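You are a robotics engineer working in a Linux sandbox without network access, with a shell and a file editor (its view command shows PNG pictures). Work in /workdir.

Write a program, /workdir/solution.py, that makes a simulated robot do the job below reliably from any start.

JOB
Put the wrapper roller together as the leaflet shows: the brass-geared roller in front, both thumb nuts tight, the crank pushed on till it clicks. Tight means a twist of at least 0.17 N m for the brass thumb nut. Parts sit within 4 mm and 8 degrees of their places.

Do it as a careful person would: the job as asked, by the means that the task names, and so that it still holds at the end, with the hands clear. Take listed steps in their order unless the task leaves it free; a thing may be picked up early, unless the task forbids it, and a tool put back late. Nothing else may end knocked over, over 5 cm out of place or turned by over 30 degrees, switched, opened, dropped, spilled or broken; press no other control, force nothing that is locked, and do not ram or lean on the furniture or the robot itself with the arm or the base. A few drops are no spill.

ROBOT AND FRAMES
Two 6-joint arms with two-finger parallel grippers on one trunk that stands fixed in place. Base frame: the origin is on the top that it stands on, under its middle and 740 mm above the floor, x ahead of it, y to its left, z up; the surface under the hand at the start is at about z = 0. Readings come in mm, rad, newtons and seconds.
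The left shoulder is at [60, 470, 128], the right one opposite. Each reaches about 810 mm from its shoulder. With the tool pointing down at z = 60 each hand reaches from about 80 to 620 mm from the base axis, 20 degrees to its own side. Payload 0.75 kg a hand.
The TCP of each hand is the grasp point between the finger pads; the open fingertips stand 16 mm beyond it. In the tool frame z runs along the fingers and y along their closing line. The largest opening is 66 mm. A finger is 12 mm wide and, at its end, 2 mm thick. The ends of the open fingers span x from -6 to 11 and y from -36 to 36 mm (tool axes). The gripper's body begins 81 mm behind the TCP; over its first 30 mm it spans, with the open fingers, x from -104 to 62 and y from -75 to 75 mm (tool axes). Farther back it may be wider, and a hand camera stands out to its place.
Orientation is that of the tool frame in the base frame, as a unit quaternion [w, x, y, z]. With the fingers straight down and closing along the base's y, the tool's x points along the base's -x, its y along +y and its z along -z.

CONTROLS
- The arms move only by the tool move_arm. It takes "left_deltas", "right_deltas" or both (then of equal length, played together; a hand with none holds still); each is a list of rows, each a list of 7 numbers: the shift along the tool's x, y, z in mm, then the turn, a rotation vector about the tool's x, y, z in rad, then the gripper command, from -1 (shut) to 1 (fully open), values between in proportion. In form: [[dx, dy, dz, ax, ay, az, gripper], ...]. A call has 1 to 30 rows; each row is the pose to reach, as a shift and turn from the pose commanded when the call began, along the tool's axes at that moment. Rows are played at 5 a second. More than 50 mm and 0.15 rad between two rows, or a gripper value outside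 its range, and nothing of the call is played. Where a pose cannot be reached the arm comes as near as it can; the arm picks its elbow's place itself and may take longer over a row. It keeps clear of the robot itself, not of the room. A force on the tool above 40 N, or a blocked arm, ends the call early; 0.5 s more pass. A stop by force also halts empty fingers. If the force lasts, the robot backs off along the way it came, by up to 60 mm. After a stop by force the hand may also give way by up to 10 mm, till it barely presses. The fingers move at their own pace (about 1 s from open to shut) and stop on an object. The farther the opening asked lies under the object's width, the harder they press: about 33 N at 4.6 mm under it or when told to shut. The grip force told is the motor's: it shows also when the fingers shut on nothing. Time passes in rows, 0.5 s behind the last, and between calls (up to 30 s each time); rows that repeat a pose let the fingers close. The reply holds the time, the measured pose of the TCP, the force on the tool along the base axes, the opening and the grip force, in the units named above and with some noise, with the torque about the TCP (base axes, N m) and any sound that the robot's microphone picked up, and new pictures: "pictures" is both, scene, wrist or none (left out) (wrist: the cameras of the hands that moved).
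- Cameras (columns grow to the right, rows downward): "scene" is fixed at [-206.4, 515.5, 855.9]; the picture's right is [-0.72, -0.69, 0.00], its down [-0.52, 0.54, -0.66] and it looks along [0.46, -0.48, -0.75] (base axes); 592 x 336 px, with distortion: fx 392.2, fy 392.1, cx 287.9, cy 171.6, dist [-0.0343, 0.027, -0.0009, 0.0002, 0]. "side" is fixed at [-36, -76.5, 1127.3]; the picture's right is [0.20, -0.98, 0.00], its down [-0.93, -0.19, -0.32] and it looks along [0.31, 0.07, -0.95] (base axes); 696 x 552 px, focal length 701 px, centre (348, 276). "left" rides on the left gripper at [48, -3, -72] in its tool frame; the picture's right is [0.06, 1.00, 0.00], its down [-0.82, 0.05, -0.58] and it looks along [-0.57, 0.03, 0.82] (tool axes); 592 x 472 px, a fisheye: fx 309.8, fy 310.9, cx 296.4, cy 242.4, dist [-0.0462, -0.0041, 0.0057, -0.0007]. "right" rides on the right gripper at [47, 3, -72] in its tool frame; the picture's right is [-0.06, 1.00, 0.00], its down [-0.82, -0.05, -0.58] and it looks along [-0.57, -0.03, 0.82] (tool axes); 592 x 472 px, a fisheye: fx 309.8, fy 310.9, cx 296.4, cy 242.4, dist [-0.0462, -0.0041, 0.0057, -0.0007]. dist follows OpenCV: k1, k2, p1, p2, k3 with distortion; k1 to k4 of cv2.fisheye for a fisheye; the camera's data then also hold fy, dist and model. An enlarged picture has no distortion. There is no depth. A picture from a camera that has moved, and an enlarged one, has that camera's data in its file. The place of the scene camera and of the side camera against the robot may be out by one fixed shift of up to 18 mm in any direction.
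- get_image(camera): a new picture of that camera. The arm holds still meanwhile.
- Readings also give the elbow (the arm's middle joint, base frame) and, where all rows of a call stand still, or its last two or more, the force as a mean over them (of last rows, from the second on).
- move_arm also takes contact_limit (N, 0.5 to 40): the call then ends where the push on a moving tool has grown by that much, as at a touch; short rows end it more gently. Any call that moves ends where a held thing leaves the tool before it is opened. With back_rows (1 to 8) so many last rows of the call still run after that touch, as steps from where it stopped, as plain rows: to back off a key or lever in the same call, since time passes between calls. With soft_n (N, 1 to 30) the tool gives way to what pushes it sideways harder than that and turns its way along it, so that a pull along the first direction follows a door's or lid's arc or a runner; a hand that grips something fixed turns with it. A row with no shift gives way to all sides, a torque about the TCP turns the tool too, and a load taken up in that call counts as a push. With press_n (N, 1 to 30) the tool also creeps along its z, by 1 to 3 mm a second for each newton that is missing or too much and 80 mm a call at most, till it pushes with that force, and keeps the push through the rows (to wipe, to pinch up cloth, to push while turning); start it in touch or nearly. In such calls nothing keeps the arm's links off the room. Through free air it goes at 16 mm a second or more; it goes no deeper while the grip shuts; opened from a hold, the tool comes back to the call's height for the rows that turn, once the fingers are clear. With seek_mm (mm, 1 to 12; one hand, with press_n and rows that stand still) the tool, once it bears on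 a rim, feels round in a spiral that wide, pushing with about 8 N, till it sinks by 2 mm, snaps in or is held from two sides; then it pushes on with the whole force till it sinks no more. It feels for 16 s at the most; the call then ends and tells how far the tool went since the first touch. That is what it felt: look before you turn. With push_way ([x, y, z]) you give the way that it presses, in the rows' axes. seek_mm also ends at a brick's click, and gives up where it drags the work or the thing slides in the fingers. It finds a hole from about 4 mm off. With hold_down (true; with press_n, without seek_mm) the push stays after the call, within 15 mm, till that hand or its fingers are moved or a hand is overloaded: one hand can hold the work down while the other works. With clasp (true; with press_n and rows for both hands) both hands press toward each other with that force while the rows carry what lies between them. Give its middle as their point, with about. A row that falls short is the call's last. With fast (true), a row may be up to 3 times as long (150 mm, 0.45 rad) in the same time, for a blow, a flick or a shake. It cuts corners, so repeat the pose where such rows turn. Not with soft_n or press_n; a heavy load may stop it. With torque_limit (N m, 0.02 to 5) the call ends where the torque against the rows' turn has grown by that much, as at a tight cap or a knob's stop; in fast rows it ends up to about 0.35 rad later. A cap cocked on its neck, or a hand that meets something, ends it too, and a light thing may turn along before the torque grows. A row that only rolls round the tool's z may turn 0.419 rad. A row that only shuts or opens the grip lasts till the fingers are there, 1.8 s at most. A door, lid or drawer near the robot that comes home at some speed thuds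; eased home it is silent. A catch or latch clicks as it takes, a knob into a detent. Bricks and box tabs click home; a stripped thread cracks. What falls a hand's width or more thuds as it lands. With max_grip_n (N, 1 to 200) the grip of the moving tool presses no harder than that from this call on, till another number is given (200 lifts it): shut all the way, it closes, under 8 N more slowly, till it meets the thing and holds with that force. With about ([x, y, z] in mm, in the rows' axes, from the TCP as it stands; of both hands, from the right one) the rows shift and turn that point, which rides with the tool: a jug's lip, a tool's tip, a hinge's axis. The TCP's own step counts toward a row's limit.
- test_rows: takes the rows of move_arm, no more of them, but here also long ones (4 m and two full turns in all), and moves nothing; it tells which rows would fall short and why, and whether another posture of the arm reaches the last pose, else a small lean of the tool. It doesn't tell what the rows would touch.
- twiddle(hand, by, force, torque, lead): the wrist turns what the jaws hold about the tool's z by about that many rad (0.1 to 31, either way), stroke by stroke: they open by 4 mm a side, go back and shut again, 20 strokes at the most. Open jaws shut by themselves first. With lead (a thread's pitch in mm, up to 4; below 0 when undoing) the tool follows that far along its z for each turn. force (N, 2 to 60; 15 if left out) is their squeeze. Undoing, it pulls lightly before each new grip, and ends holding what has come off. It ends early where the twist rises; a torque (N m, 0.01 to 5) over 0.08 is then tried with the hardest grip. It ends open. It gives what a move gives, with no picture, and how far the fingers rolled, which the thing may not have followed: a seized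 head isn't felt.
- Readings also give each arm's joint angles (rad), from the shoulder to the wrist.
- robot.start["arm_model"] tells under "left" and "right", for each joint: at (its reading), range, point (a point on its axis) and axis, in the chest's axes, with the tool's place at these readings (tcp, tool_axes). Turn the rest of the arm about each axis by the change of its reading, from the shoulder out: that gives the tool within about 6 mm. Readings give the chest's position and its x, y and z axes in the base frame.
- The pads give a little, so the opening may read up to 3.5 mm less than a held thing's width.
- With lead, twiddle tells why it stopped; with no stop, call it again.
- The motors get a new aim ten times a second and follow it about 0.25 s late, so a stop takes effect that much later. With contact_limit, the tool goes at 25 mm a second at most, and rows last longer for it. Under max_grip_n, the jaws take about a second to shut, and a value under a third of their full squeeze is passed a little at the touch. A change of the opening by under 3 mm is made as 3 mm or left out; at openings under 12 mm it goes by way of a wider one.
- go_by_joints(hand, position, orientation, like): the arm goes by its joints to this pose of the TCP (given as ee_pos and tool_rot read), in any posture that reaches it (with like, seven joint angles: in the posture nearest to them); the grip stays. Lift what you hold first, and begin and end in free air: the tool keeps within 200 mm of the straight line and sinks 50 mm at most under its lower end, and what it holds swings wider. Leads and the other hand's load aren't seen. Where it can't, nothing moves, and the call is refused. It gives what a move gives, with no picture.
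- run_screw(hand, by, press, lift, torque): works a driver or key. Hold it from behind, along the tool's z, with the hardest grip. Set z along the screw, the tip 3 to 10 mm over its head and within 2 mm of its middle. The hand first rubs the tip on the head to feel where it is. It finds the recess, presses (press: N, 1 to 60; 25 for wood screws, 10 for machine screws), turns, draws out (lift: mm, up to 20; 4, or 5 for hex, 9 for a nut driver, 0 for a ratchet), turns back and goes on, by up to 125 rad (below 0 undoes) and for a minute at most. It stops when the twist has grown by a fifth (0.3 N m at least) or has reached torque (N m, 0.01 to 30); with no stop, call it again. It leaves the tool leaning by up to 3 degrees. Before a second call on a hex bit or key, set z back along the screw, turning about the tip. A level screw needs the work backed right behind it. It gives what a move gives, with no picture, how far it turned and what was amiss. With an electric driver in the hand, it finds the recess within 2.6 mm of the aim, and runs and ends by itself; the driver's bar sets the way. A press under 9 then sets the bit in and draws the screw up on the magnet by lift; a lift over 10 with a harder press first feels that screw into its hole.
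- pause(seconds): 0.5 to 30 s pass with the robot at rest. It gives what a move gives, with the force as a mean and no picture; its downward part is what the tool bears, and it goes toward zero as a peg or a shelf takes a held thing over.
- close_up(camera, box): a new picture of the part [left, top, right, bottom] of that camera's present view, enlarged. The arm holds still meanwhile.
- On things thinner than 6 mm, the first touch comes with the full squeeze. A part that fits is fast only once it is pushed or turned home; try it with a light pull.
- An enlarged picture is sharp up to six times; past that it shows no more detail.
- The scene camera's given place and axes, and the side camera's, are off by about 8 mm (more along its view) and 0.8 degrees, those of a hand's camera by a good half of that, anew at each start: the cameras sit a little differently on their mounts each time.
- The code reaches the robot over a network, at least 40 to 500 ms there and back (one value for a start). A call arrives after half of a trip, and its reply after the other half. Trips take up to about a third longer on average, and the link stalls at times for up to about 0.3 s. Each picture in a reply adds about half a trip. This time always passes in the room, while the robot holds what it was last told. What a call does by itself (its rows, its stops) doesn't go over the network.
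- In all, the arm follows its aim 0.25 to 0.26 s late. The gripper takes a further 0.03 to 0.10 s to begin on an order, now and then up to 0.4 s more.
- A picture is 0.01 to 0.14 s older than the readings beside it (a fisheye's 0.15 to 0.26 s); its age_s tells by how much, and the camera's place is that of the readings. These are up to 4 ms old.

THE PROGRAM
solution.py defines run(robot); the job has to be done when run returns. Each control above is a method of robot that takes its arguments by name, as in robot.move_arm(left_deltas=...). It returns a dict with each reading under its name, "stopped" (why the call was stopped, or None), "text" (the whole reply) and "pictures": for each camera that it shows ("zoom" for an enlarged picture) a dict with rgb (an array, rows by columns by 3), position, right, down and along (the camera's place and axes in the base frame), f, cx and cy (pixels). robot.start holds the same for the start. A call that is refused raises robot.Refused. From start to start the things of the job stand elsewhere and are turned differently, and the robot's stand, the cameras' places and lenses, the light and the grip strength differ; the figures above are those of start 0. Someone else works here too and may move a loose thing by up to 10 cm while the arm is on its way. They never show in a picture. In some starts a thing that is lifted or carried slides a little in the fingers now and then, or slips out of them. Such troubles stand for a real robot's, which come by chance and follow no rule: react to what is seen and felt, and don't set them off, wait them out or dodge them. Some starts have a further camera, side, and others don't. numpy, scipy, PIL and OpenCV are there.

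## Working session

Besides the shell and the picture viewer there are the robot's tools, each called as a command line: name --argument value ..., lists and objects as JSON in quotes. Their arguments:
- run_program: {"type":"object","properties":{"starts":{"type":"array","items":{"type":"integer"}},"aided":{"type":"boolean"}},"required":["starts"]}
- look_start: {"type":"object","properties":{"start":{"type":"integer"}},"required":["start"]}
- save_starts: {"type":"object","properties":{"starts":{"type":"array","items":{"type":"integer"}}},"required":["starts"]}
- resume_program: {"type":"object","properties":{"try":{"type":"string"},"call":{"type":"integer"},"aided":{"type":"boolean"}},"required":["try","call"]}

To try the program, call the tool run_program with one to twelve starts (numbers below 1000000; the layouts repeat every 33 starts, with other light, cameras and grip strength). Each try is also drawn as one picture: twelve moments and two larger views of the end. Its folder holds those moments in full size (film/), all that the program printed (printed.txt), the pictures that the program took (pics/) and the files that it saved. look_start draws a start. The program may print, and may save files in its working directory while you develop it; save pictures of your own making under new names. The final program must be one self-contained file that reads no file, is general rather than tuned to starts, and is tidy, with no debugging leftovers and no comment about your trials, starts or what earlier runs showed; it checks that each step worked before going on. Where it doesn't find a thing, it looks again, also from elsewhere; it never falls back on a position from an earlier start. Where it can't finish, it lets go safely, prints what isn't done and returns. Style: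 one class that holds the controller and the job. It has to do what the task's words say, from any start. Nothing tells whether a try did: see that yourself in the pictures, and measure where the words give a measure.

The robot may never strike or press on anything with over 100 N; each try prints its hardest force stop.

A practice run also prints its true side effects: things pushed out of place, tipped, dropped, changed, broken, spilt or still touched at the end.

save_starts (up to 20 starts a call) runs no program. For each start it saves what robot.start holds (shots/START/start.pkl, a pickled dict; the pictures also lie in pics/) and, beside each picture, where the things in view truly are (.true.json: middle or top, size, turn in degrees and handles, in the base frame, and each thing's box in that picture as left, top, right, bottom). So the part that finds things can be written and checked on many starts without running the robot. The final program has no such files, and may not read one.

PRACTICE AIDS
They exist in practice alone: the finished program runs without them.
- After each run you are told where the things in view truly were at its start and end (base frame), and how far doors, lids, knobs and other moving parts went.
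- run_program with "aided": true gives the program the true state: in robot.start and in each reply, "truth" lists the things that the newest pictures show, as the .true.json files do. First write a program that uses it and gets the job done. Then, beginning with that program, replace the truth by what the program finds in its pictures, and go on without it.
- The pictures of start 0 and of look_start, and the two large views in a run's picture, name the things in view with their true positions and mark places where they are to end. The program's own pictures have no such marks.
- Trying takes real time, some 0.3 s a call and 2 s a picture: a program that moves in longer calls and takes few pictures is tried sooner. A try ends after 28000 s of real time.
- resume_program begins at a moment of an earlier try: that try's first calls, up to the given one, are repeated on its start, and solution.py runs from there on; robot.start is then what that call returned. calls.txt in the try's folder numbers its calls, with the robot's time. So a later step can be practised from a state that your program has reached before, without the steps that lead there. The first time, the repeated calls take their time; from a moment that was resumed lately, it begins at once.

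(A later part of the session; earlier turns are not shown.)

```bash
cd /workdir; cat src/c_vision.py src/c_wsearch.py
```

```text
# ---------------------------------------------------------------- pictures

def ramp(value, low, high):
    return np.clip((value - low) / (high - low), 0, 1)


def likeness(colour, rgb):
    """How well pixels suit a part's colour, from 0 to 1."""
    r, g, b = np.moveaxis(np.asarray(rgb, np.float32), -1, 0)
    top = np.maximum(np.maximum(r, g), b)
    if colour == 'red':
        return ramp((r - np.maximum(g, b)) / (r + 12), 0.17, 0.33) * ramp((g - b) / (r + 12), 0.36, 0.22)
    if colour == 'blue':
        return ramp((b - r) / (b + 12), 0.27, 0.42) * ramp((b - g) / (b + 12), 0.05, 0.15)
    if colour == 'yellow':
        return ramp((np.minimum(r, g) - b) / (top + 12), 0.27, 0.42)
    if colour == 'green':
        return ramp((g - np.maximum(r, b)) / (g + 12), 0.05, 0.13) * ramp(b / (g + 1), 0.3, 0.45)
    if colour == 'pale':
        return ramp((top - np.minimum(np.minimum(r, g), b)) / (top + 12), 0.33, 0.2)
    if colour == 'dark':
        return ramp(top, 90, 55) * ramp(top - np.minimum(np.minimum(r, g), b), 30, 15)
    return np.ones_like(r)


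def pixels(view, points):
    """Where points in the camera's own axes show in its picture."""
    x, y, z = np.moveaxis(points, -1, 0)
    k = view.dist
    if view.model == 'fisheye':
        radius = np.hypot(x, y) + 1e-9
        angle = np.arctan2(radius, z)
        scale = angle * np.polyval([k[3], k[2], k[1], k[0], 1], np.minimum(angle, 1.6) ** 2) / radius
        x, y = x * scale, y * scale
    else:
        x, y = x / np.maximum(z, 1e-3), y / np.maximum(z, 1e-3)
        if view.model == 'radial':
            rr = np.minimum(x * x + y * y, 2)
            scale = np.polyval([k[4], k[1], k[0], 1], rr)
            x, y = (x * scale + 2 * k[2] * x * y + k[3] * (rr + 2 * x * x),
                    y * scale + 2 * k[3] * x * y + k[2] * (rr + 2 * y * y))
    return np.stack([view.f * x + view.cx - 0.5, view.fy * y + view.cy - 0.5], axis=-1)


def in_picture(view, spots, margin=2):
    rows, columns = view.rgb.shape[:2]
    inside = np.all((spots > margin) & (spots < np.array([columns, rows]) - 1 - margin), axis=-1)
    if view.model == 'fisheye':
        inside &= np.hypot(spots[..., 0] - view.cx, spots[..., 1] - view.cy) < 1.02 * view.f
    return inside


def sample(image, spots):
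    spots = np.clip(spots, -1e4, 1e4).astype(np.float32)
    return cv2.remap(image, spots[..., 0], spots[..., 1], cv2.INTER_LINEAR, borderMode=cv2.BORDER_REPLICATE)


def camera_in(picture):
    axes = np.c_[picture['right'], picture['down'], picture['along']]
    return pose(picture['position'], Rotation.from_matrix(axes).as_matrix())


def make_view(picture, carrier, mount=np.eye(4), blinds=()):
    """A picture from a camera that sits at mount on carrier; blinds are (shape, pose on the carrier) pairs."""
    rgb = np.asarray(picture['rgb'])
    return SimpleNamespace(rgb=rgb, soft=cv2.GaussianBlur(rgb.astype(np.float32), (0, 0), 0.7), f=picture['f'],
                           fy=picture.get('fy', picture['f']), cx=picture['cx'], cy=picture['cy'],
                           model=picture.get('model'), dist=picture.get('dist'), carrier=carrier, mount=mount,
                           blinds=blinds, shows=None)


def camera_of(view):
    return view.carrier.pose @ view.mount


def hit_distance(view, rays, things, blinds=True):
    """How far each ray from the camera gets before it meets one of the things or the camera's own hand."""
    eye = camera_of(view)[:3, 3]
    placed = [(thing.form, thing.pose) for thing in things]
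    placed += [(form, view.carrier.pose @ place) for form, place in view.blinds if blinds]
    distance = np.full(len(rays), np.inf)
    for form, place in placed:
        distance = np.minimum(distance, first_hit(form, apply(inverse(place), eye), rays @ place[:3, :3]))
    return distance


def visible_edges(view, thing, others, spacing):
    """The edge points of a thing that a view should show, about spacing pixels apart."""
    form, camera = thing.form, camera_of(view)
    eye = apply(inverse(thing.pose), camera[:3, 3])
    distance = np.linalg.norm(form.points - eye, axis=1)
    rays = (form.points - eye) / distance[:, None]
    front_one, front_two = np.sum(form.one * rays, axis=1) < 0, np.sum(form.two * rays, axis=1) < 0
    outline = front_one != front_two
    across = np.cross(rays, form.along)
    seen_length = np.linalg.norm(across, axis=1) * form.length * view.f / distance
    keep = np.where(form.smooth, outline, front_one | front_two) & (form.rank * spacing < seen_length)
    across = unit(across) * np.where(np.sum(across * (form.one + form.two), axis=1) < 0, -1, 1)[:, None]
    rays, across = rays @ thing.pose[:3, :3].T, across @ thing.pose[:3, :3].T
    keep[keep] = in_picture(view, pixels(view, rays[keep] @ camera[:3, :3]))
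    keep[keep] = hit_distance(view, rays[keep], [thing] + others) > distance[keep] - 0.6
    index = np.flatnonzero(keep)
    beside = unit(rays[index] + across[index] * 3 / view.f)
    free = outline[index] & np.isinf(hit_distance(view, beside, [thing], blinds=False))
    return SimpleNamespace(view=view, thing=thing, index=index, rays=rays[index], across=across[index],
                           distance=distance[index], free=free)


def find_edges(edges, reach):
    """Adds to each edge point the best few steps in colour within reach pixels across it."""
    view, axes = edges.view, camera_of(edges.view)[:3, :3]
    offsets = np.arange(-reach - 3, reach + 4.0)
    rays = (edges.rays[:, None] + edges.across[:, None] * offsets[:, None] / view.f) @ axes
    sideways = (np.cross(edges.rays, edges.across) @ axes)[:, None] * 1.2 / view.f
    spots = pixels(view, rays)
    colours = (sample(view.soft, spots) + sample(view.soft, pixels(view, rays + sideways))
               + sample(view.soft, pixels(view, rays - sideways))) / 3
    change = colours[:, 2:] - colours[:, :-2]
    grey = change.mean(axis=2, keepdims=True)
    change = np.sqrt(grey[..., 0] ** 2 + 3 * np.sum((change - grey) ** 2, axis=2))
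    before, here, after = change[:, 1:-3], change[:, 2:-2], change[:, 3:-1]
    contrast = here / (2.5 + 0.04 * colours[:, 3:-3].mean(axis=2))
    weight = ramp(contrast, 0.6, 3) * (here >= before) * (here > after) * in_picture(view, spots[:, 3:-3])
    if edges.thing.form.colour:
        like = likeness(edges.thing.form.colour, colours)
        inner, outer = np.maximum(like[:, 1:-5], like[:, :-6]), np.minimum(like[:, 5:-1], like[:, 6:])
        if edges.thing.form.colour == 'pale':
            weight *= inner
        else:
            weight *= inner * np.where(edges.free[:, None], 1 - 0.9 * outer, 0.6)
    fine = 0.5 * (before - after) / np.minimum(before - 2 * here + after, -1e-6)
    best = np.argsort(-weight * (1 - 0.3 * np.abs(offsets[3:-3]) / reach), axis=1)[:, :5]
    edges.weight = np.take_along_axis(weight, best, axis=1)
    edges.offset = np.take_along_axis(offsets[3:-3] + np.clip(fine, -0.5, 0.5), best, axis=1)


def edge_slopes(edges, holder):
    """How far each edge point moves across itself, in pixels, as if it rode on a holder that takes a small step."""
    points = camera_of(edges.view)[:3, 3] + edges.rays * edges.distance[:, None]
    across = edges.across @ holder.pose[:3, :3]
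    lever = np.cross(apply(inverse(holder.pose), points), across)
    return np.c_[across, lever] * (edges.view.f / edges.distance)[:, None]


def belief(holder, mean, covariance, base=None):
    """What is known of a pose beforehand; with base, of the pose as seen from that other holder."""
    return SimpleNamespace(holder=holder, mean=mean, weight=np.linalg.inv(covariance), base=base)


def fit(views, things, beliefs, reaches=(12, 5, 3), screens=(), spacing=5):
    """Moves every holder that has a belief till the things' edges lie on those in the pictures.

    Leaves with each holder its covariance and what the pictures alone tell of it, and with each thing
    its support: the share of its outline that was found."""
    holders = list({id(b.holder): b.holder for b in beliefs}.values())
    slot = {id(h): slice(6 * k, 6 * k + 6) for k, h in enumerate(holders)}
    size = 6 * len(holders)
    for reach in reaches:
        known, pull = np.zeros((size, size)), np.zeros(size)
        for b in beliefs:
            seen = b.holder.pose if b.base is None else inverse(b.base.pose) @ b.holder.pose
            slope = np.zeros((6, size))
            slope[:, slot[id(b.holder)]] = np.eye(6)
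            if id(b.base) in slot:
                slope[:, slot[id(b.base)]] = -adjoint(inverse(seen))
            known += slope.T @ b.weight @ slope
            pull -= slope.T @ b.weight @ twist_of(inverse(b.mean) @ seen)
        sets = []
        for view, thing in ((view, thing) for view in views for thing in view.shows or things):
            others = [other for other in (*(view.shows or things), *screens) if other is not thing]
            edges = visible_edges(view, thing, others, spacing)
            if len(edges.index):
                find_edges(edges, reach)
                edges.slope = np.zeros((len(edges.index), size))
                for holder, sign in ((thing, 1), (view.carrier, -1)):
                    if id(holder) in slot:
                        edges.slope[:, slot[id(holder)]] += sign * edge_slopes(edges, holder)
                edges.noise = np.hypot(0.5, 0.25 * view.f / edges.distance)
                sets.append(edges)
        change, told = np.linalg.solve(known, pull), np.zeros((size, size))
        if sets:
            slope, offset, weight, noise = (np.concatenate([getattr(e, name) for e in sets])
                                            for name in ('slope', 'offset', 'weight', 'noise'))
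            change = np.zeros(size)
            for blur in np.geomspace(reach / 2, max(reach / 8, 0.5), 10):
                width = np.hypot(blur, noise)
                vote = weight * np.exp(-0.5 * ((offset - (slope @ change)[:, None]) / width[:, None]) ** 2)
                vote /= vote.sum(axis=1, keepdims=True) + 0.15
                firmness = 0.25 / (noise ** 2 + 0.2 * blur ** 2)
                told = (slope.T * vote.sum(axis=1) * firmness) @ slope
                change = np.linalg.solve(known + told, pull + slope.T @ ((vote * offset).sum(axis=1) * firmness))
        for holder in holders:
            holder.pose = holder.pose @ step(change[slot[id(holder)]])
    covariance = np.linalg.inv(known + told)
    for holder in holders:
        holder.covariance = covariance[slot[id(holder)], slot[id(holder)]]
    for thing in things:
        found = [np.zeros(0)]
        for e in sets:
            if e.thing is thing:
                miss = np.abs(e.offset - (e.slope @ change)[:, None]) / (1 + e.noise[:, None])
                e.found = np.max((miss < 1) * np.minimum(1, 3 * e.weight), axis=1)
                found.append(e.found[e.free])
        found = np.concatenate(found)
        thing.count, thing.support = len(found), found.sum() / (len(found) + 3)
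    return sets




# ---------------------------------------------------------------- searching the table for a part

CELL, LEVEL, BEARINGS = 2.5, 4.0, 8


def ground(board, points):
    """Height of the table or the board under points."""
    x, y, _ = np.moveaxis(apply(inverse(board.pose), points), -1, 0)
    return BOARD_TOP * ((x > BOARD.low[0]) & (x < BOARD.high[0]) & (np.abs(y) < BOARD.high[1]))


def free_range(view, screens):
    """For every fourth pixel of a fisheye picture, how far one sees before the hand or a screen is in the way."""
    rows, columns = view.rgb.shape[:2]
    x, y = np.meshgrid((np.arange(0, columns, 4) + 0.5 - view.cx) / view.f, (np.arange(0, rows, 4) + 0.5 - view.cy) / view.fy)
    angles = np.linspace(0, 1.55, 60)
    radius = np.hypot(x, y) + 1e-9
    angle = np.interp(radius, angles * np.polyval([*view.dist[3::-1], 1], angles ** 2), angles)
    rays = np.dstack([x * np.sin(angle) / radius, y * np.sin(angle) / radius, np.cos(angle)]).reshape(-1, 3)
    distance = hit_distance(view, rays @ camera_of(view)[:3, :3].T, screens).reshape(x.shape)
    return cv2.erode(np.minimum(distance, 2000).astype(np.float32), np.ones((3, 3)))


def search_area(views, board, low, high, screens=()):
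    """A grid on the table that the pictures get laid onto, level by level."""
    grid = np.stack(np.meshgrid(np.arange(low[0], high[0], CELL), np.arange(low[1], high[1], CELL), 0.0, indexing='ij'), -1)
    grid = grid[:, :, 0]
    grid[..., 2] = BOARD_TOP if board is None else cv2.blur(ground(board, grid), (17, 17))
    return SimpleNamespace(views=views, ranges=[free_range(view, screens) for view in views], grid=grid, layers={})


def layer(area, level):
    """Maps of one level over the grid: edges by their bearing, and colours; means over the pictures that see there."""
    if level not in area.layers:
        maps, total = {}, np.full(area.grid.shape[:2], 0.03, np.float32)
        for view, free in zip(area.views, area.ranges):
            points = area.grid + Z * level * LEVEL
            local = apply(inverse(camera_of(view)), points)
            spots, distance = pixels(view, local), np.linalg.norm(local, axis=-1)
            steep = (camera_of(view)[2, 3] - points[..., 2]) / distance
            seen = in_picture(view, spots, 4) & (distance < sample(free, spots / 4))
            weight = (seen * ramp(steep, 0.5, 0.9) * (300 / np.maximum(distance, 200)) ** 2).astype(np.float32)
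            flat = sample(view.soft, spots)
            grey = flat.mean(axis=2, keepdims=True)
            channels = np.dstack([grey, 1.7 * (flat - grey)])
            dx, dy = (cv2.Sobel(channels, cv2.CV_32F, *order) / 4 for order in ((0, 1), (1, 0)))
            cosine, sine = np.sum(dx * dx - dy * dy, axis=2), np.sum(2 * dx * dy, axis=2)
            energy = np.hypot(cosine, sine) + 1e-6
            strength = ramp(np.sqrt(energy) / (2.5 + 0.04 * grey[..., 0]), 0.7, 3.5)
            for k in range(BEARINGS):
                agree = (cosine * np.cos(2 * np.pi * k / BEARINGS) + sine * np.sin(2 * np.pi * k / BEARINGS)) / energy
                maps[k] = maps.get(k, 0.01) + weight * (strength * np.maximum(agree, 0) ** 3).astype(np.float32)
            for colour in ('red', 'blue', 'yellow', 'pale', 'dark'):
                maps[colour] = maps.get(colour, 0.01) + weight * likeness(colour, flat)
            total += weight
        area.layers[level] = {key: np.pad((value / total * 250).astype(np.uint8), 70) for key, value in maps.items()}
    return area.layers[level]


def template(sort, rest):
    """What shows of a resting part from above: points on its upper edges with their bearings, and points by colour."""
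    above = make_view(dict(rgb=np.zeros((400, 400, 3)), f=3000, cx=200, cy=200),
                      SimpleNamespace(pose=pose(3000 * Z, turn(np.pi * X))))
    edges = visible_edges(above, SimpleNamespace(form=sort.form, pose=rest), [], sort.form.radius / 12 + 2)
    upper = np.maximum(sort.form.one[edges.index] @ rest[2, :3], sort.form.two[edges.index] @ rest[2, :3]) > 0.05
    upper &= np.abs(sort.form.along[edges.index] @ rest[2, :3]) < 0.9
    lines = np.c_[apply(rest, sort.form.points[edges.index]), np.arctan2(edges.across[:, 1], edges.across[:, 0])][upper]
    corners = apply(rest, sort.form.corners)
    targets = np.random.default_rng(0).uniform(corners.min(axis=0), corners.max(axis=0), (1500, 3))
    eye = apply(inverse(rest), 3000 * Z)
    rays = unit(apply(inverse(rest), targets) - eye)
    distance = first_hit(sort.form, eye, rays)
    hits = eye + rays[np.isfinite(distance)] * (distance[np.isfinite(distance), None] + 0.1)
    solid = np.maximum.reduceat(hits @ sort.form.planes[:, :3].T + sort.form.planes[:, 3], sort.form.starts, axis=1).argmin(axis=1)
    tint = np.array(sort.tints, object)[solid]
    return lines, {colour: hits[tint == colour][:24] for colour in set(tint) if colour}


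def matches(area, sort):
    """The resting poses at which a part's edges and colours suit the maps best, as (score, pose) pairs."""
    rows, columns = area.grid.shape[:2]

    def mean_at(points, keys):
        total = np.zeros((rows, columns), np.uint16)
        for (x, y, z), key in zip(points, keys):
            i, j = 70 + round(x / CELL), 70 + round(y / CELL)
            total += layer(area, round(z / LEVEL))[key][i:i + rows, j:j + columns]
        return total.astype(np.float32) / (250 * len(points))

    found = []
    for rest in sort.rests:
        lines, tints = template(sort, rest)
        repeats = sum(abs((rest @ flip @ inverse(rest))[2, 2] - 1) < 1e-6 for flip in sort.alike)
        span = 2 * np.pi / repeats
        yaws = np.linspace(0, span, int(np.ceil(span * np.hypot(lines[:, 0], lines[:, 1]).max() / 5)), endpoint=False)
        best, best_yaw = np.zeros((rows, columns), np.float32), np.zeros((rows, columns))
        for yaw in yaws:
            bearings = np.round((lines[:, 3] + yaw) * BEARINGS / np.pi).astype(int) % BEARINGS
            score = mean_at(lines[:, :3] @ turn(Z * yaw).T, bearings)
            for colour, points in tints.items():
                score *= np.sqrt(mean_at(apply(pose(axes=turn(Z * yaw)) @ rest, points), [colour] * len(points)))
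            best_yaw[score > best] = yaw
            best = np.maximum(best, score)
        peaks = np.argwhere((best == cv2.dilate(best, np.ones((9, 9)))) & (best > 0.2))
        found += [(best[i, j], pose(area.grid[i, j], turn(Z * best_yaw[i, j])) @ rest) for i, j in peaks]
    return sorted(found, key=lambda match: -match[0])[:40]


def resting(form, place, board):
    """A belief for a part that lies near place: sure of its height and tilt unless it lies across the board's edge."""
    corners = apply(place, form.corners)
    centre = apply(place, form.centre)
    under = ground(board, centre + (corners - centre) * 1.1)
    level = under.min() == under.max()
    place = moved(place, Z * ((under[0] if level else BOARD_TOP / 2) - corners[:, 2].min()))
    doubt = spread((4, 4, 0.7), (0.7, 0.7, 6)) if level else spread((4, 4, 4), (8, 8, 6))
    to_part = adjoint(inverse(place) @ pose(centre))
    return place, to_part @ doubt @ to_part.T


def tint_share(views, thing, screens=()):
    """How well the pictures show a part's colours where its upper side is thought to be."""
    centred = moved(thing.pose, -thing.pose[:3, 3])
    shares = []
    for colour, points in template(thing.sort, centred)[1].items():
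        points, votes = apply(thing.pose, points), [np.array([0.5])]
        for view in views:
            local = apply(inverse(camera_of(view)), points)
            spots = pixels(view, local)
            reach = hit_distance(view, unit(local) @ camera_of(view)[:3, :3].T, [thing, *screens])
            seen = in_picture(view, spots) & (reach > np.linalg.norm(local, axis=1) - 1.5)
            votes.append(likeness(colour, sample(view.soft, spots[None])[0])[seen])
        shares.append(np.concatenate(votes).mean())
    return min(shares, default=1.0)
```

```bash
cd /workdir; cat src/d_arm.py src/e_control.py
```

```text
# ---------------------------------------------------------------- the arms

HANDS = ('left', 'right')
SIGN = {'left': -1, 'right': 1}
SHOULDER = {'left': np.array([60, 470, 128.0]), 'right': np.array([60, -470, 128.0])}
UPPER_ARM, CRANK_ANGLE, FOREARM, WRIST = 305.9, 0.196, 300.0, 199.7
JOINT_LOW = np.array([-2.8, -1.7, 0.45, -2.5, 0.3, -2.95])
JOINT_HIGH = np.array([2.8, 1.15, 3.0, 2.5, 2.1, 2.95])


def forward(hand, q):
    """The tool's pose at these joint angles, and a point on each joint's axis and its direction."""
    s = SIGN[hand]
    swing = turn(Z * s * q[0])
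    fore = swing @ turn(Y * (q[1] + q[2]))
    rolled = fore @ turn(Z * s * q[3])
    axes = rolled @ turn(Y * q[4]) @ turn(Z * s * q[5])
    elbow = SHOULDER[hand] + swing @ turn(Y * (q[1] + CRANK_ANGLE)) @ Z * UPPER_ARM
    wrist = elbow + fore[:, 2] * FOREARM
    points = np.array([SHOULDER[hand], SHOULDER[hand], elbow, wrist, wrist, wrist])
    lines = np.array([s * Z, swing[:, 1], swing[:, 1], s * fore[:, 2], rolled[:, 1], s * axes[:, 2]])
    return pose(wrist + axes[:, 2] * WRIST, axes), points, lines


def joints_for(hand, tool):
    """Joint angles for a tool pose, elbow up and wrist unflipped; None unless they are well inside their limits."""
    s = SIGN[hand]
    x, y, z = tool[:3, 3] - tool[:3, 2] * WRIST - SHOULDER[hand]
    cosine = (x * x + y * y + z * z - UPPER_ARM ** 2 - FOREARM ** 2) / (2 * UPPER_ARM * FOREARM)
    if abs(cosine) >= 1:
        return None
    heading, bend = np.arctan2(y, x), np.arccos(cosine)
    lean = np.arctan2(np.hypot(x, y), z) - np.arctan2(FOREARM * np.sin(bend), UPPER_ARM + FOREARM * cosine)
    rest = (turn(Z * heading) @ turn(Y * (lean + bend))).T @ tool[:3, :3]
    q = np.array([s * heading, lean - CRANK_ANGLE, bend + CRANK_ANGLE, s * np.arctan2(rest[1, 2], rest[0, 2]),
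                  np.arccos(np.clip(rest[2, 2], -1, 1)), s * np.arctan2(rest[2, 1], -rest[2, 0])])
    return q if np.all((q > JOINT_LOW) & (q < JOINT_HIGH)) else None


def jacobian(hand, q):
    """Twist of the tool, in its own axes, for a turn of each joint."""
    tool, points, lines = forward(hand, q)
    return np.c_[np.cross(lines, tool[:3, 3] - points) @ tool[:3, :3], lines @ tool[:3, :3]].T


def pointing(heading, lean=0.0, roll=0.0):
    """Tool axes: fingers down, leaning by lean towards heading, the camera behind them unless rolled (degrees)."""
    return turn(Z * heading * DEG) @ turn(Y * (180 - lean) * DEG) @ turn(Z * roll * DEG)




def along_z(start, way):
    way = unit(way)
    side = unit(np.cross(way, (0.6, 0.8, 0.0123)))
    return pose(start, np.c_[side, np.cross(way, side), way])


UPPER_LINK = shape([barrel(2, [(40, 50), (UPPER_ARM + 35, 50)], sides=8)], pitch=12)
FORE_LINK = shape([barrel(2, [(-30, 36), (FOREARM, 36)], sides=8)], pitch=12)
ARM_FOOT = shape([barrel(2, [(0, 112), (22, 112)], sides=8), barrel(2, [(22, 80), (175, 80)], sides=8)], pitch=12)
POLE = shape([barrel(2, [(0, 62), (25, 62)], sides=8), box((-30, 30), (-30, 30), (25, 900))], pitch=12)
FIXTURES = [(POLE, pose())] + [(ARM_FOOT, pose(SHOULDER[hand] * (1, 1, 0))) for hand in HANDS]


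def link_bodies(hand, q):
    shoulder, _, elbow, wrist = forward(hand, q)[1][:4]
    return [(UPPER_LINK, along_z(shoulder, elbow - shoulder)), (FORE_LINK, along_z(elbow, wrist - elbow))]


# How the true tool pose differs from the readings: offsets of the six joints, of the tool, of the arm's foot,
# and a rest that holds only near the present posture.
JOINTS, TOOL, FOOT, LOCAL = (slice(k, k + 6) for k in range(0, 24, 6))
LOCAL_DOUBT = spread(0.9, 0.25)
FIRST_DOUBT = block_diag(np.diag((np.array([1, 1.5, 2, 3, 3, 3]) * DEG) ** 2), spread(1.5, 0.5),
                         spread((12, 12, 3), (0.5, 0.5, 2)), LOCAL_DOUBT)

# Per joint, in rad: half the band in which friction holds it, how far it sags, and the run-up that takes up the band.
SLACK = np.array([4.5, 14, 6, 5, 5, 5]) / 1000
FIRST_SAG = np.array([0, -18, -8, 0, 0, 0]) / 1000
SAG_LIMITS = np.array([[-10, -50, -45, -14, -25, -14], [10, 5, 15, 14, 15, 14]]) / 1000
RUN_UP = np.array([5, 8, 10, 8, 10, 8]) / 1000


def foot_shift(arm):
    return pose(SHOULDER[arm.hand]) @ step(arm.error[FOOT]) @ pose(-SHOULDER[arm.hand])


def true_tool(arm, q):
    """Where the tool is thought to be when the joints read q."""
    return foot_shift(arm) @ forward(arm.hand, q + arm.error[JOINTS])[0] @ step(arm.error[TOOL] + arm.error[LOCAL])


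def readings_for(arm, tool):
    """What the joints read when the tool truly is at this pose; None out of reach."""
    q = joints_for(arm.hand, inverse(foot_shift(arm)) @ tool @ inverse(step(arm.error[TOOL] + arm.error[LOCAL])))
    return None if q is None else q - arm.error[JOINTS]


def error_slopes(arm, q):
    """Twist of the true tool, in its own axes, for each of the arm's errors."""
    foot = adjoint(inverse(true_tool(arm, q)) @ pose(SHOULDER[arm.hand]))
    return np.hstack([jacobian(arm.hand, q + arm.error[JOINTS]), np.eye(6), foot, np.eye(6)])


# ---------------------------------------------------------------- the controller and the job

FRAME_DOUBT = spread((1.5, 1.5, 0.1), (0.04, 0.04, 0.5))
SURVEY = [((370, 120), -55), ((210, 110), -80), ((470, 330), -20), ((240, 330), -45)]
TABLE, MIDDLE = ((20, -600), (680, 600)), ((200, -250), (600, 250))
SPOTS = [(x, y) for x in (-135, -165, -105, -240) for y in (0, 50, -50, 100, -100)]
BACK, LIFT = 30.0, 30.0
HOLD_DOUBT = spread((3, 1, 3), (4, 7, 3))
SLIDES = [np.zeros(6)] + [s * np.array(slide) for slide in ((0, 0, 0, 0, 0.2, 0), (0, 0, 7, 0, 0, 0), (7, 0, 0, 0, 0, 0),
                                                            (0, 0, 0, 0.2, 0, 0), (0, 0, 0, 0, 0.45, 0)) for s in BOTH]


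def strain(q):
    """A cost for postures that are stretched out or near a joint's limit."""
    return 2 * max(0, 0.9 - q[2]) + 3 * np.maximum(0, 0.15 - np.minimum(q - JOINT_LOW, JOINT_HIGH - q)).sum()


def flat(place):
    """The nearest pose that is level on the table."""
    return pose(place[:3, 3] * (1, 1, 0), turn(Z * np.arctan2(place[1, 0], place[0, 0])))


def apart(one, other, lever=40.0):
    """How far two poses differ, in mm; a turn counts by what it moves at the end of lever."""
    twist = twist_of(inverse(one) @ other)
    return np.hypot(np.linalg.norm(twist[:3]), lever * np.linalg.norm(twist[3:]))


def between(one, other, share):
    return one @ step(twist_of(inverse(one) @ other) * share)


class WrapperRollerJob:
    """Puts the wrapper roller together. A step that goes wrong raises RuntimeError and is tried anew."""

    def __init__(self, robot):
        self.robot, self.things = robot, []
        self.board = self.frame = None
        self.arms = [SimpleNamespace(hand=hand, error=np.zeros(24), doubt=FIRST_DOUBT.copy(), sag=FIRST_SAG,
                                     q=None, opening=WIDEST, held=None, hold=None, mount=None) for hand in HANDS]
        self.note(robot.start)

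    # ------------------------------------------------------------ readings

    def note(self, reply):
        """Takes over the readings of a reply; what is known of an arm's local error fades as it moves."""
        self.reply = reply
        for arm in self.arms:
            w, x, y, z = reply[arm.hand + '_tool_rot']
            arm.read = pose(reply[arm.hand + '_ee_pos'], Rotation.from_quat([x, y, z, w]).as_matrix())
            arm.joints, arm.gap = list(reply[arm.hand + '_joint angles']), reply[arm.hand + '_finger_gap']
            q = np.delete(arm.joints, 2)
            slope, miss = jacobian(arm.hand, q)[:3], twist_of(inverse(forward(arm.hand, q)[0]) @ arm.read)[:3]
            q = q + np.linalg.solve(slope.T @ slope + 3e4 * np.eye(6), slope.T @ miss)
            if arm.q is not None:
                self.fade(arm, np.linalg.norm(q - arm.q))
            arm.q = q
        return reply

    @staticmethod
    def fade(arm, amount):
        keep = np.ones(24)
        keep[LOCAL] = np.exp(-amount)
        arm.error, arm.doubt = arm.error * keep, arm.doubt * np.outer(keep, keep)
        arm.doubt[LOCAL, LOCAL] += (1 - np.exp(-2 * amount)) * LOCAL_DOUBT

    @staticmethod
    def tool(arm):
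        return true_tool(arm, arm.q)

    def other(self, arm):
        return self.arms[arm is self.arms[0]]

    # ------------------------------------------------------------ moving

    def synchronise(self, arm):
        """Makes the arm's command known by sending it to where it is; only in free air."""
        x, y, z, w = Rotation.from_matrix(arm.read[:3, :3]).as_quat()
        self.halted(arm)
        try:
            self.note(self.robot.go_by_joints(hand=arm.hand, position=arm.aim[:3, 3].tolist(),
                                              orientation=[float(v) for v in (w, x, y, z)], like=arm.joints))
        except self.robot.Refused:
            pass

    @staticmethod
    def halted(arm):
        """After a stop the command is where the arm stands."""
        arm.aim, arm.command, arm.goal, arm.ways = arm.read, arm.q, arm.q, np.zeros(6)

    def play(self, arm, commands, pace=1.0, **options):
        """Sends the arm's command through these joint angles; False if the move was stopped."""
        poses, last = [], arm.command
        for q in commands:
            travel = np.abs(jacobian(arm.hand, last) @ (q - last)) + np.abs(jacobian(arm.hand, q) @ (q - last))
            count = max(np.linalg.norm(travel[:3]) / 76, np.linalg.norm(travel[3:]) / 0.24, np.abs(q - last).max() / 0.12)
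            count = int(np.ceil(count / pace + 1e-6))
            poses += [forward(arm.hand, last + (q - last) * (k + 1) / count)[0] for k in range(count)]
            last = q
        while poses:
            rows, poses = poses[:22], poses[22:]
            deltas = [[*twist_of(inverse(arm.aim) @ row).tolist(), float(2 * arm.opening / WIDEST - 1)] for row in rows]
            reply = self.note(self.robot.move_arm(**{arm.hand + '_deltas': deltas}, pictures='none', **options))
            if reply['stopped']:
                self.log('stopped', arm.hand, reply['stopped'])  # DEV
                self.halted(arm)
                return False
            arm.aim = rows[-1]
        arm.command = last
        return True

    def follow(self, arm, path, pace=1.0, learn=0.0):
        """Takes the joint readings through path; each command leads its joint by its sag and its slack in friction."""
        commands = []
        for goal in path:
            before, arm.ways = arm.ways, np.sign(goal - arm.goal) * (np.abs(goal - arm.goal) > 0.001)
            if np.any(arm.ways * before < np.abs(arm.ways)):
                commands.append(arm.goal + arm.sag + (0.2 * before + 0.8 * arm.ways) * SLACK)
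            commands.append(goal + arm.sag + arm.ways * SLACK)
            arm.goal = goal
        if not self.play(arm, commands, pace):
            raise RuntimeError(f'the {arm.hand} arm was stopped: {self.reply["stopped"]}')
        self.trace(arm, learn)  # DEV
        arm.sag = np.clip(arm.sag + learn * (arm.goal - arm.q), *SAG_LIMITS)

    def reach(self, arm, tool):
        q = readings_for(arm, tool)
        if q is None:
            raise RuntimeError(f'a pose is out of reach of the {arm.hand} arm')
        return q

    def line(self, arm, tool, pace=0.6, learn=0.0):
        """A straight move of the true tool."""
        start = true_tool(arm, arm.goal)
        count = int(apart(start, tool, 100) / 20) + 1
        self.follow(arm, [self.reach(arm, between(start, tool, (k + 1) / count)) for k in range(count)], pace, learn)

    def settle(self, arm, tool, way, within=0.8, points=((0, 0, 0),), tries=7):
        """Comes to a pose with every joint turning as it will on the way on, till points of the tool are so near
        their lines along that way. Tells how far off they stay."""
        q = self.reach(arm, tool)
        onward = np.linalg.solve(jacobian(arm.hand, q + arm.error[JOINTS]), np.r_[way @ tool[:3, :3], 0, 0, 0])
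        ways = np.where(onward > -0.0001, 1, -1)
        for attempt in range(tries):
            self.follow(arm, [q - ways * RUN_UP, q], learn=0.8 if attempt == 0 else 0.5)
            miss = apply(self.tool(arm), points) - apply(tool, points)
            off = np.linalg.norm(miss - 0.65 * np.outer(miss @ way, way), axis=1).max()
            if off <= within:
                break
        return off

    def set_fingers(self, arm, opening):
        arm.opening = float(np.clip(opening, 0, WIDEST))
        self.play(arm, [arm.command])

    # ------------------------------------------------------------ keeping clear

    def bodies(self, arm, tool, gap=None, held=True):
        """The hand at a pose, with what it holds."""
        carried = [(arm.held.form, tool @ arm.hold)] if held and arm.held else []
        return hand_bodies(tool, max(arm.gap, arm.opening) if gap is None else gap) + carried

    def obstacles(self, without=()):
        known = list(FIXTURES)
        if self.frame:
            known += [(FRAME, self.frame.pose), (STUDS, self.frame.pose)]
            known += [(form, self.board.pose) for form in (BOARD, HOLDERS, LEAFLET)]
        skip = [id(thing) for thing in (*without, *(arm.held for arm in self.arms))]
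        return known + [(thing.form, thing.pose) for thing in self.things if id(thing) not in skip]

    def room_for(self, arm, q, obstacles):
        """The least gap between an arm at these readings and its surroundings."""
        bodies = self.bodies(arm, true_tool(arm, q))
        own_foot = FIXTURES[1 + HANDS.index(arm.hand)]
        links = link_bodies(arm.hand, q + arm.error[JOINTS])
        return min(clearance(bodies, obstacles), min(lowest(*body) for body in bodies),
                   clearance(links, [body for body in obstacles if body is not own_foot]))

    def raised(self, arm, q, height):
        """Readings with the tool so much higher, and nearer to the shoulder where the reach asks for it."""
        tool = true_tool(arm, q)
        inward = unit((SHOULDER[arm.hand] - tool[:3, 3]) * (1, 1, 0))
        options = (readings_for(arm, moved(tool, Z * height + inward * shift)) for shift in (0, 25, 50, 90, 140))
        return next((option for option in options if option is not None), q)

    def travel(self, arm, goal, margin=12.0):
        """Goes to these readings by the joints, over whatever is in the way."""
        partner = self.other(arm)
        obstacles = self.obstacles() + self.bodies(partner, self.tool(partner)) + link_bodies(partner.hand, partner.q)
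        ends = self.room_for(arm, arm.q, obstacles), self.room_for(arm, goal, obstacles)
        best, best_path = -np.inf, None
        heights = sorted(itertools.product((0, 40, 90, 160, 240), repeat=2), key=lambda pair: (max(pair), sum(pair)))
        for first, second, by_home in [(*pair, home) for home in (False, True) for pair in heights]:
            path = [self.raised(arm, arm.q, first)] * bool(first) + [self.home(arm)] * by_home
            path += [self.raised(arm, goal, second)] * bool(second) + [goal]
            samples = np.vstack([np.linspace(a, b, int(np.abs(b - a).max() / 0.035) + 2)[1:]
                                 for a, b in zip([arm.q] + path, path)])
            worst = np.inf
            for k in np.argsort(np.arange(len(samples)) * 0.618034 % 1):
                needed = min(margin, ends[0] - 1 + 2 * k, ends[1] - 1 + 2 * (len(samples) - 1 - k))
                worst = min(worst, self.room_for(arm, samples[k], obstacles) - needed)
                if worst < min(best, 0):
                    break
            if worst > best:
                best, best_path = worst, path
            if best >= 0:
                break
        if best < 4 - margin:
            raise RuntimeError(f'no free way for the {arm.hand} arm')
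        self.follow(arm, best_path, 0.7 if arm.held else 1.0, learn=0.5)

    @staticmethod
    def home(arm):
        return joints_for(arm.hand, pose((290, -SIGN[arm.hand] * 450, 270), pointing(0)))

    def park(self, arm):
        if np.abs(arm.q - self.home(arm)).max() > 0.1:
            self.travel(arm, self.home(arm))

    # ------------------------------------------------------------ looking

    def look(self, arm):
        """A picture from a hand, taken once the arm has come to rest."""
        self.note(self.robot.pause(seconds=0.5))
        picture = self.robot.get_image(camera=arm.hand)['pictures'][arm.hand]
        carrier = SimpleNamespace(pose=self.tool(arm), arm=arm, q=arm.q, gap=arm.gap)
        if arm.mount is None:
            arm.mount = inverse(arm.read) @ camera_in(picture)
        return make_view(picture, carrier, arm.mount, hand_bodies(pose(), arm.gap + 2)[:4] + [(RAIL, pose())])

    def calibrate_camera(self, arm, views):
        """Finds where the camera truly sits on the hand, from the fingers at different openings."""
        camera, fingers, copies = SimpleNamespace(pose=arm.mount), [], []
        for view in views:
            places = {side: finger_place(side, view.carrier.gap) for side in BOTH}
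            shows = [SimpleNamespace(form=FINGER_ENDS[side], pose=places[side]) for side in BOTH]
            roots = [(FINGER_ROOTS[side], inverse(arm.mount) @ places[side]) for side in BOTH]
            copies.append(SimpleNamespace(**{**vars(view), 'carrier': camera, 'mount': pose(), 'blinds': roots, 'shows': shows}))
            fingers += shows
        fit(copies, fingers, [belief(camera, arm.mount, spread((2.3, 2.3, 5), 0.4))], reaches=(40, 25, 12, 6, 3), spacing=4)
        self.log('mount', arm.hand, twist_of(inverse(arm.mount) @ camera.pose), [f.support for f in fingers])  # DEV
        if np.mean([finger.support for finger in fingers]) < 0.5:
            return False
        arm.mount = camera.pose
        for view in views:
            view.mount = arm.mount
        return True

    @staticmethod
    def carrier_belief(view):
        arm, q = view.carrier.arm, view.carrier.q
        slopes = error_slopes(arm, q)
        return belief(view.carrier, true_tool(arm, q), slopes @ arm.doubt @ slopes.T)

    def study(self, view, things=(), beliefs=(), reaches=(12, 5, 3), learn=True, start=None):
        """Fits a picture to the frame, the board and these things, and corrects the arm's error by it."""
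        carrier, arm, before = view.carrier, view.carrier.arm, self.frame.pose
        known = self.carrier_belief(view)
        carrier.pose = known.mean if start is None else start
        screens = [thing for thing in self.things if not any(thing is one for one in things)]
        screens.append(SimpleNamespace(form=STUDS, pose=self.frame.pose))
        fit([view], [self.frame, self.board, *things], [known, belief(self.frame, before, FRAME_DOUBT), *beliefs], reaches, screens)
        self.snap(view, things, known.mean)  # DEV
        self.frame.pose = flat(self.frame.pose) if self.frame.support > 0.5 else before
        if learn and (self.frame.support > 0.5 or self.frame.count < 40):
            gain = arm.doubt @ error_slopes(arm, carrier.q).T @ known.weight
            arm.error = arm.error + gain @ twist_of(inverse(known.mean) @ carrier.pose)
            arm.doubt = arm.doubt + gain @ (carrier.covariance - np.linalg.inv(known.weight)) @ gain.T
        for thing in self.things:
            if thing.seat is not None:
                thing.pose = self.frame.pose @ thing.seat

    def find_frame(self, view):
        """Where a picture shows the frame, and where the hand then is as seen from the frame; None if it doesn't show."""
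        known, found = self.carrier_belief(view), []
        for _, place in matches(search_area([view], None, *MIDDLE), STAND)[:4]:
            frame, view.carrier.pose = SimpleNamespace(form=FRAME, pose=place), known.mean
            fit([view], [frame], [known, belief(frame, place, spread((15, 15, 0.1), (0.04, 0.04, 6)))], (20, 10, 5, 3))
            found.append((frame.support, flat(frame.pose), inverse(frame.pose) @ view.carrier.pose))
            self.log('  frame', frame.support, frame.count, frame.pose)  # DEV
        best = max(found, key=lambda one: one[0], default=(0,))
        return best[1:] if best[0] > 0.7 else None

    def set_gauge(self, views, sightings):
        """Fixes the frame and the board in the robot's axes, from one picture of each hand."""
        place = flat(between(sightings[0][0], sightings[1][0], 0.5))
        self.frame = SimpleNamespace(form=FRAME, pose=place)
        self.board = SimpleNamespace(form=BOARD, pose=place)
        for view, (_, hand) in zip(views, sightings):
            view.carrier.pose = place @ hand
        beliefs = [belief(self.frame, place, FRAME_DOUBT), belief(self.board, place, spread((5, 5, 0.1), (0.04, 0.04, 1)))]
        fit(views, [self.frame, self.board], beliefs + [self.carrier_belief(view) for view in views])
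        self.frame.pose, self.board.pose = flat(self.frame.pose), flat(self.board.pose)
        for view in views:
            self.study(view, reaches=(3,), start=view.carrier.pose)

    def centre_gauge(self):
        """Shifts all that is known so that the shoulders, as the pictures have placed them, are where they belong."""
        left, right = (apply(foot_shift(arm), SHOULDER[arm.hand]) for arm in self.arms)
        middle = flat(pose((left + right) / 2, np.c_[np.cross(unit(left - right), Z), unit(left - right), Z]))
        shift = pose(SHOULDER['left'] * X) @ inverse(middle)
        self.frame.pose, self.board.pose = shift @ self.frame.pose, shift @ self.board.pose
        for arm in self.arms:
            arm.error[FOOT] = twist_of(pose(-SHOULDER[arm.hand]) @ shift @ foot_shift(arm) @ pose(SHOULDER[arm.hand]))

    def fixed_screens(self):
        return [self.frame, SimpleNamespace(form=LEAFLET, pose=self.board.pose)]

    def search(self, area, sort, count):
        """Up to count parts of a sort that the area's pictures show and that aren't known yet."""
        found, screens = [], [self.frame, *self.things]
        occupied = [(thing.sort.bulk, thing.pose) for thing in self.things] + [(FRAME, self.frame.pose), *FIXTURES]
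        free = (match for match in matches(area, sort) if clearance([(sort.bulk, match[1])], occupied) > -7)
        for score, place in itertools.islice(free, 3 + 2 * count):
            thing = SimpleNamespace(sort=sort, form=sort.form, pose=place, seat=None)
            views = sorted(area.views, key=lambda view: -len(visible_edges(view, thing, screens, 4).index))[:3]
            for reaches in ((8, 5), (5, 3)):
                thing.pose, doubt = resting(thing.form, thing.pose, self.board)
                fit(views, [thing], [belief(thing, thing.pose, doubt)], reaches, screens, 3)
            thing.merit = thing.support * thing.count / (thing.count + 8) * np.sqrt(tint_share(views, thing, screens))
            self.log('  candidate', sort.name, score, thing.support, thing.count, thing.merit, thing.pose)  # DEV
            found.append(thing)
        taken = []
        for thing in sorted(found, key=lambda one: -one.merit):
            if thing.merit > 0.42 and clearance([(sort.form, thing.pose)], occupied) > -4:
                taken.append(thing)
                occupied.append((sort.bulk, thing.pose))
        return taken[:count]

    def viewpoint(self, arm, target, heading, distance=340.0):
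        """Readings at which the camera looks steeply down at a point on the table; None out of reach."""
        for lean, turned in itertools.product((-15, 0, 12), (0, 40, -40)):
            axes = pointing(heading + turned, lean)
            eye = np.array([*target[:2], 0]) - distance * axes @ unit((-0.36, 0, 0.93))
            q = readings_for(arm, pose(eye - axes @ (48, 0, -72), axes))
            if q is not None:
                return q
        return None

    def overlook(self, arm, target, heading):
        """A picture of the table round a point; None if that is out of reach."""
        q = self.viewpoint(arm, target, heading)
        if q is None:
            return None
        self.park(self.other(arm))
        arm.opening = WIDEST
        self.travel(arm, q)
        return self.look(arm)

    def survey(self):
        """Pictures of the whole table from both hands, those of the middle first."""
        views = {arm.hand: [self.overlook(arm, (x, -SIGN[arm.hand] * y), -SIGN[arm.hand] * heading) for (x, y), heading in SURVEY]
                 for arm in self.arms}
        return [view for pair in zip(*views.values()) for view in pair if view]

    def get_bearings(self):
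        """Places the cameras on the hands, and the frame and the board among the arms."""
        views = self.survey()
        for arm in self.arms:
            own = [view for view in views if view.carrier.arm is arm]
            self.set_fingers(arm, 30)
            if not self.calibrate_camera(arm, own + [self.look(arm)]):
                raise RuntimeError(f'the {arm.hand} camera does not show its fingers')
        sightings = [self.find_frame(view) for view in views[:2]]
        if None in sightings:
            raise RuntimeError('the frame was not found')
        self.set_gauge(views[:2], sightings)
        for view in views[2:]:
            self.study(view, reaches=(25, 12, 5, 3))
        self.centre_gauge()
        for view in views:
            self.study(view, reaches=(5, 3), learn=False)
        self.take_stock(views)

    def take_stock(self, views):
        """Searches the pictures for all parts that aren't known."""
        area = search_area(views, self.board, *TABLE, self.fixed_screens())
        for sort in SEARCH_ORDER:
            missing = len(sort.seats) - sum(thing.sort is sort for thing in self.things)
            self.things += self.search(area, sort, missing) if missing else []
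```

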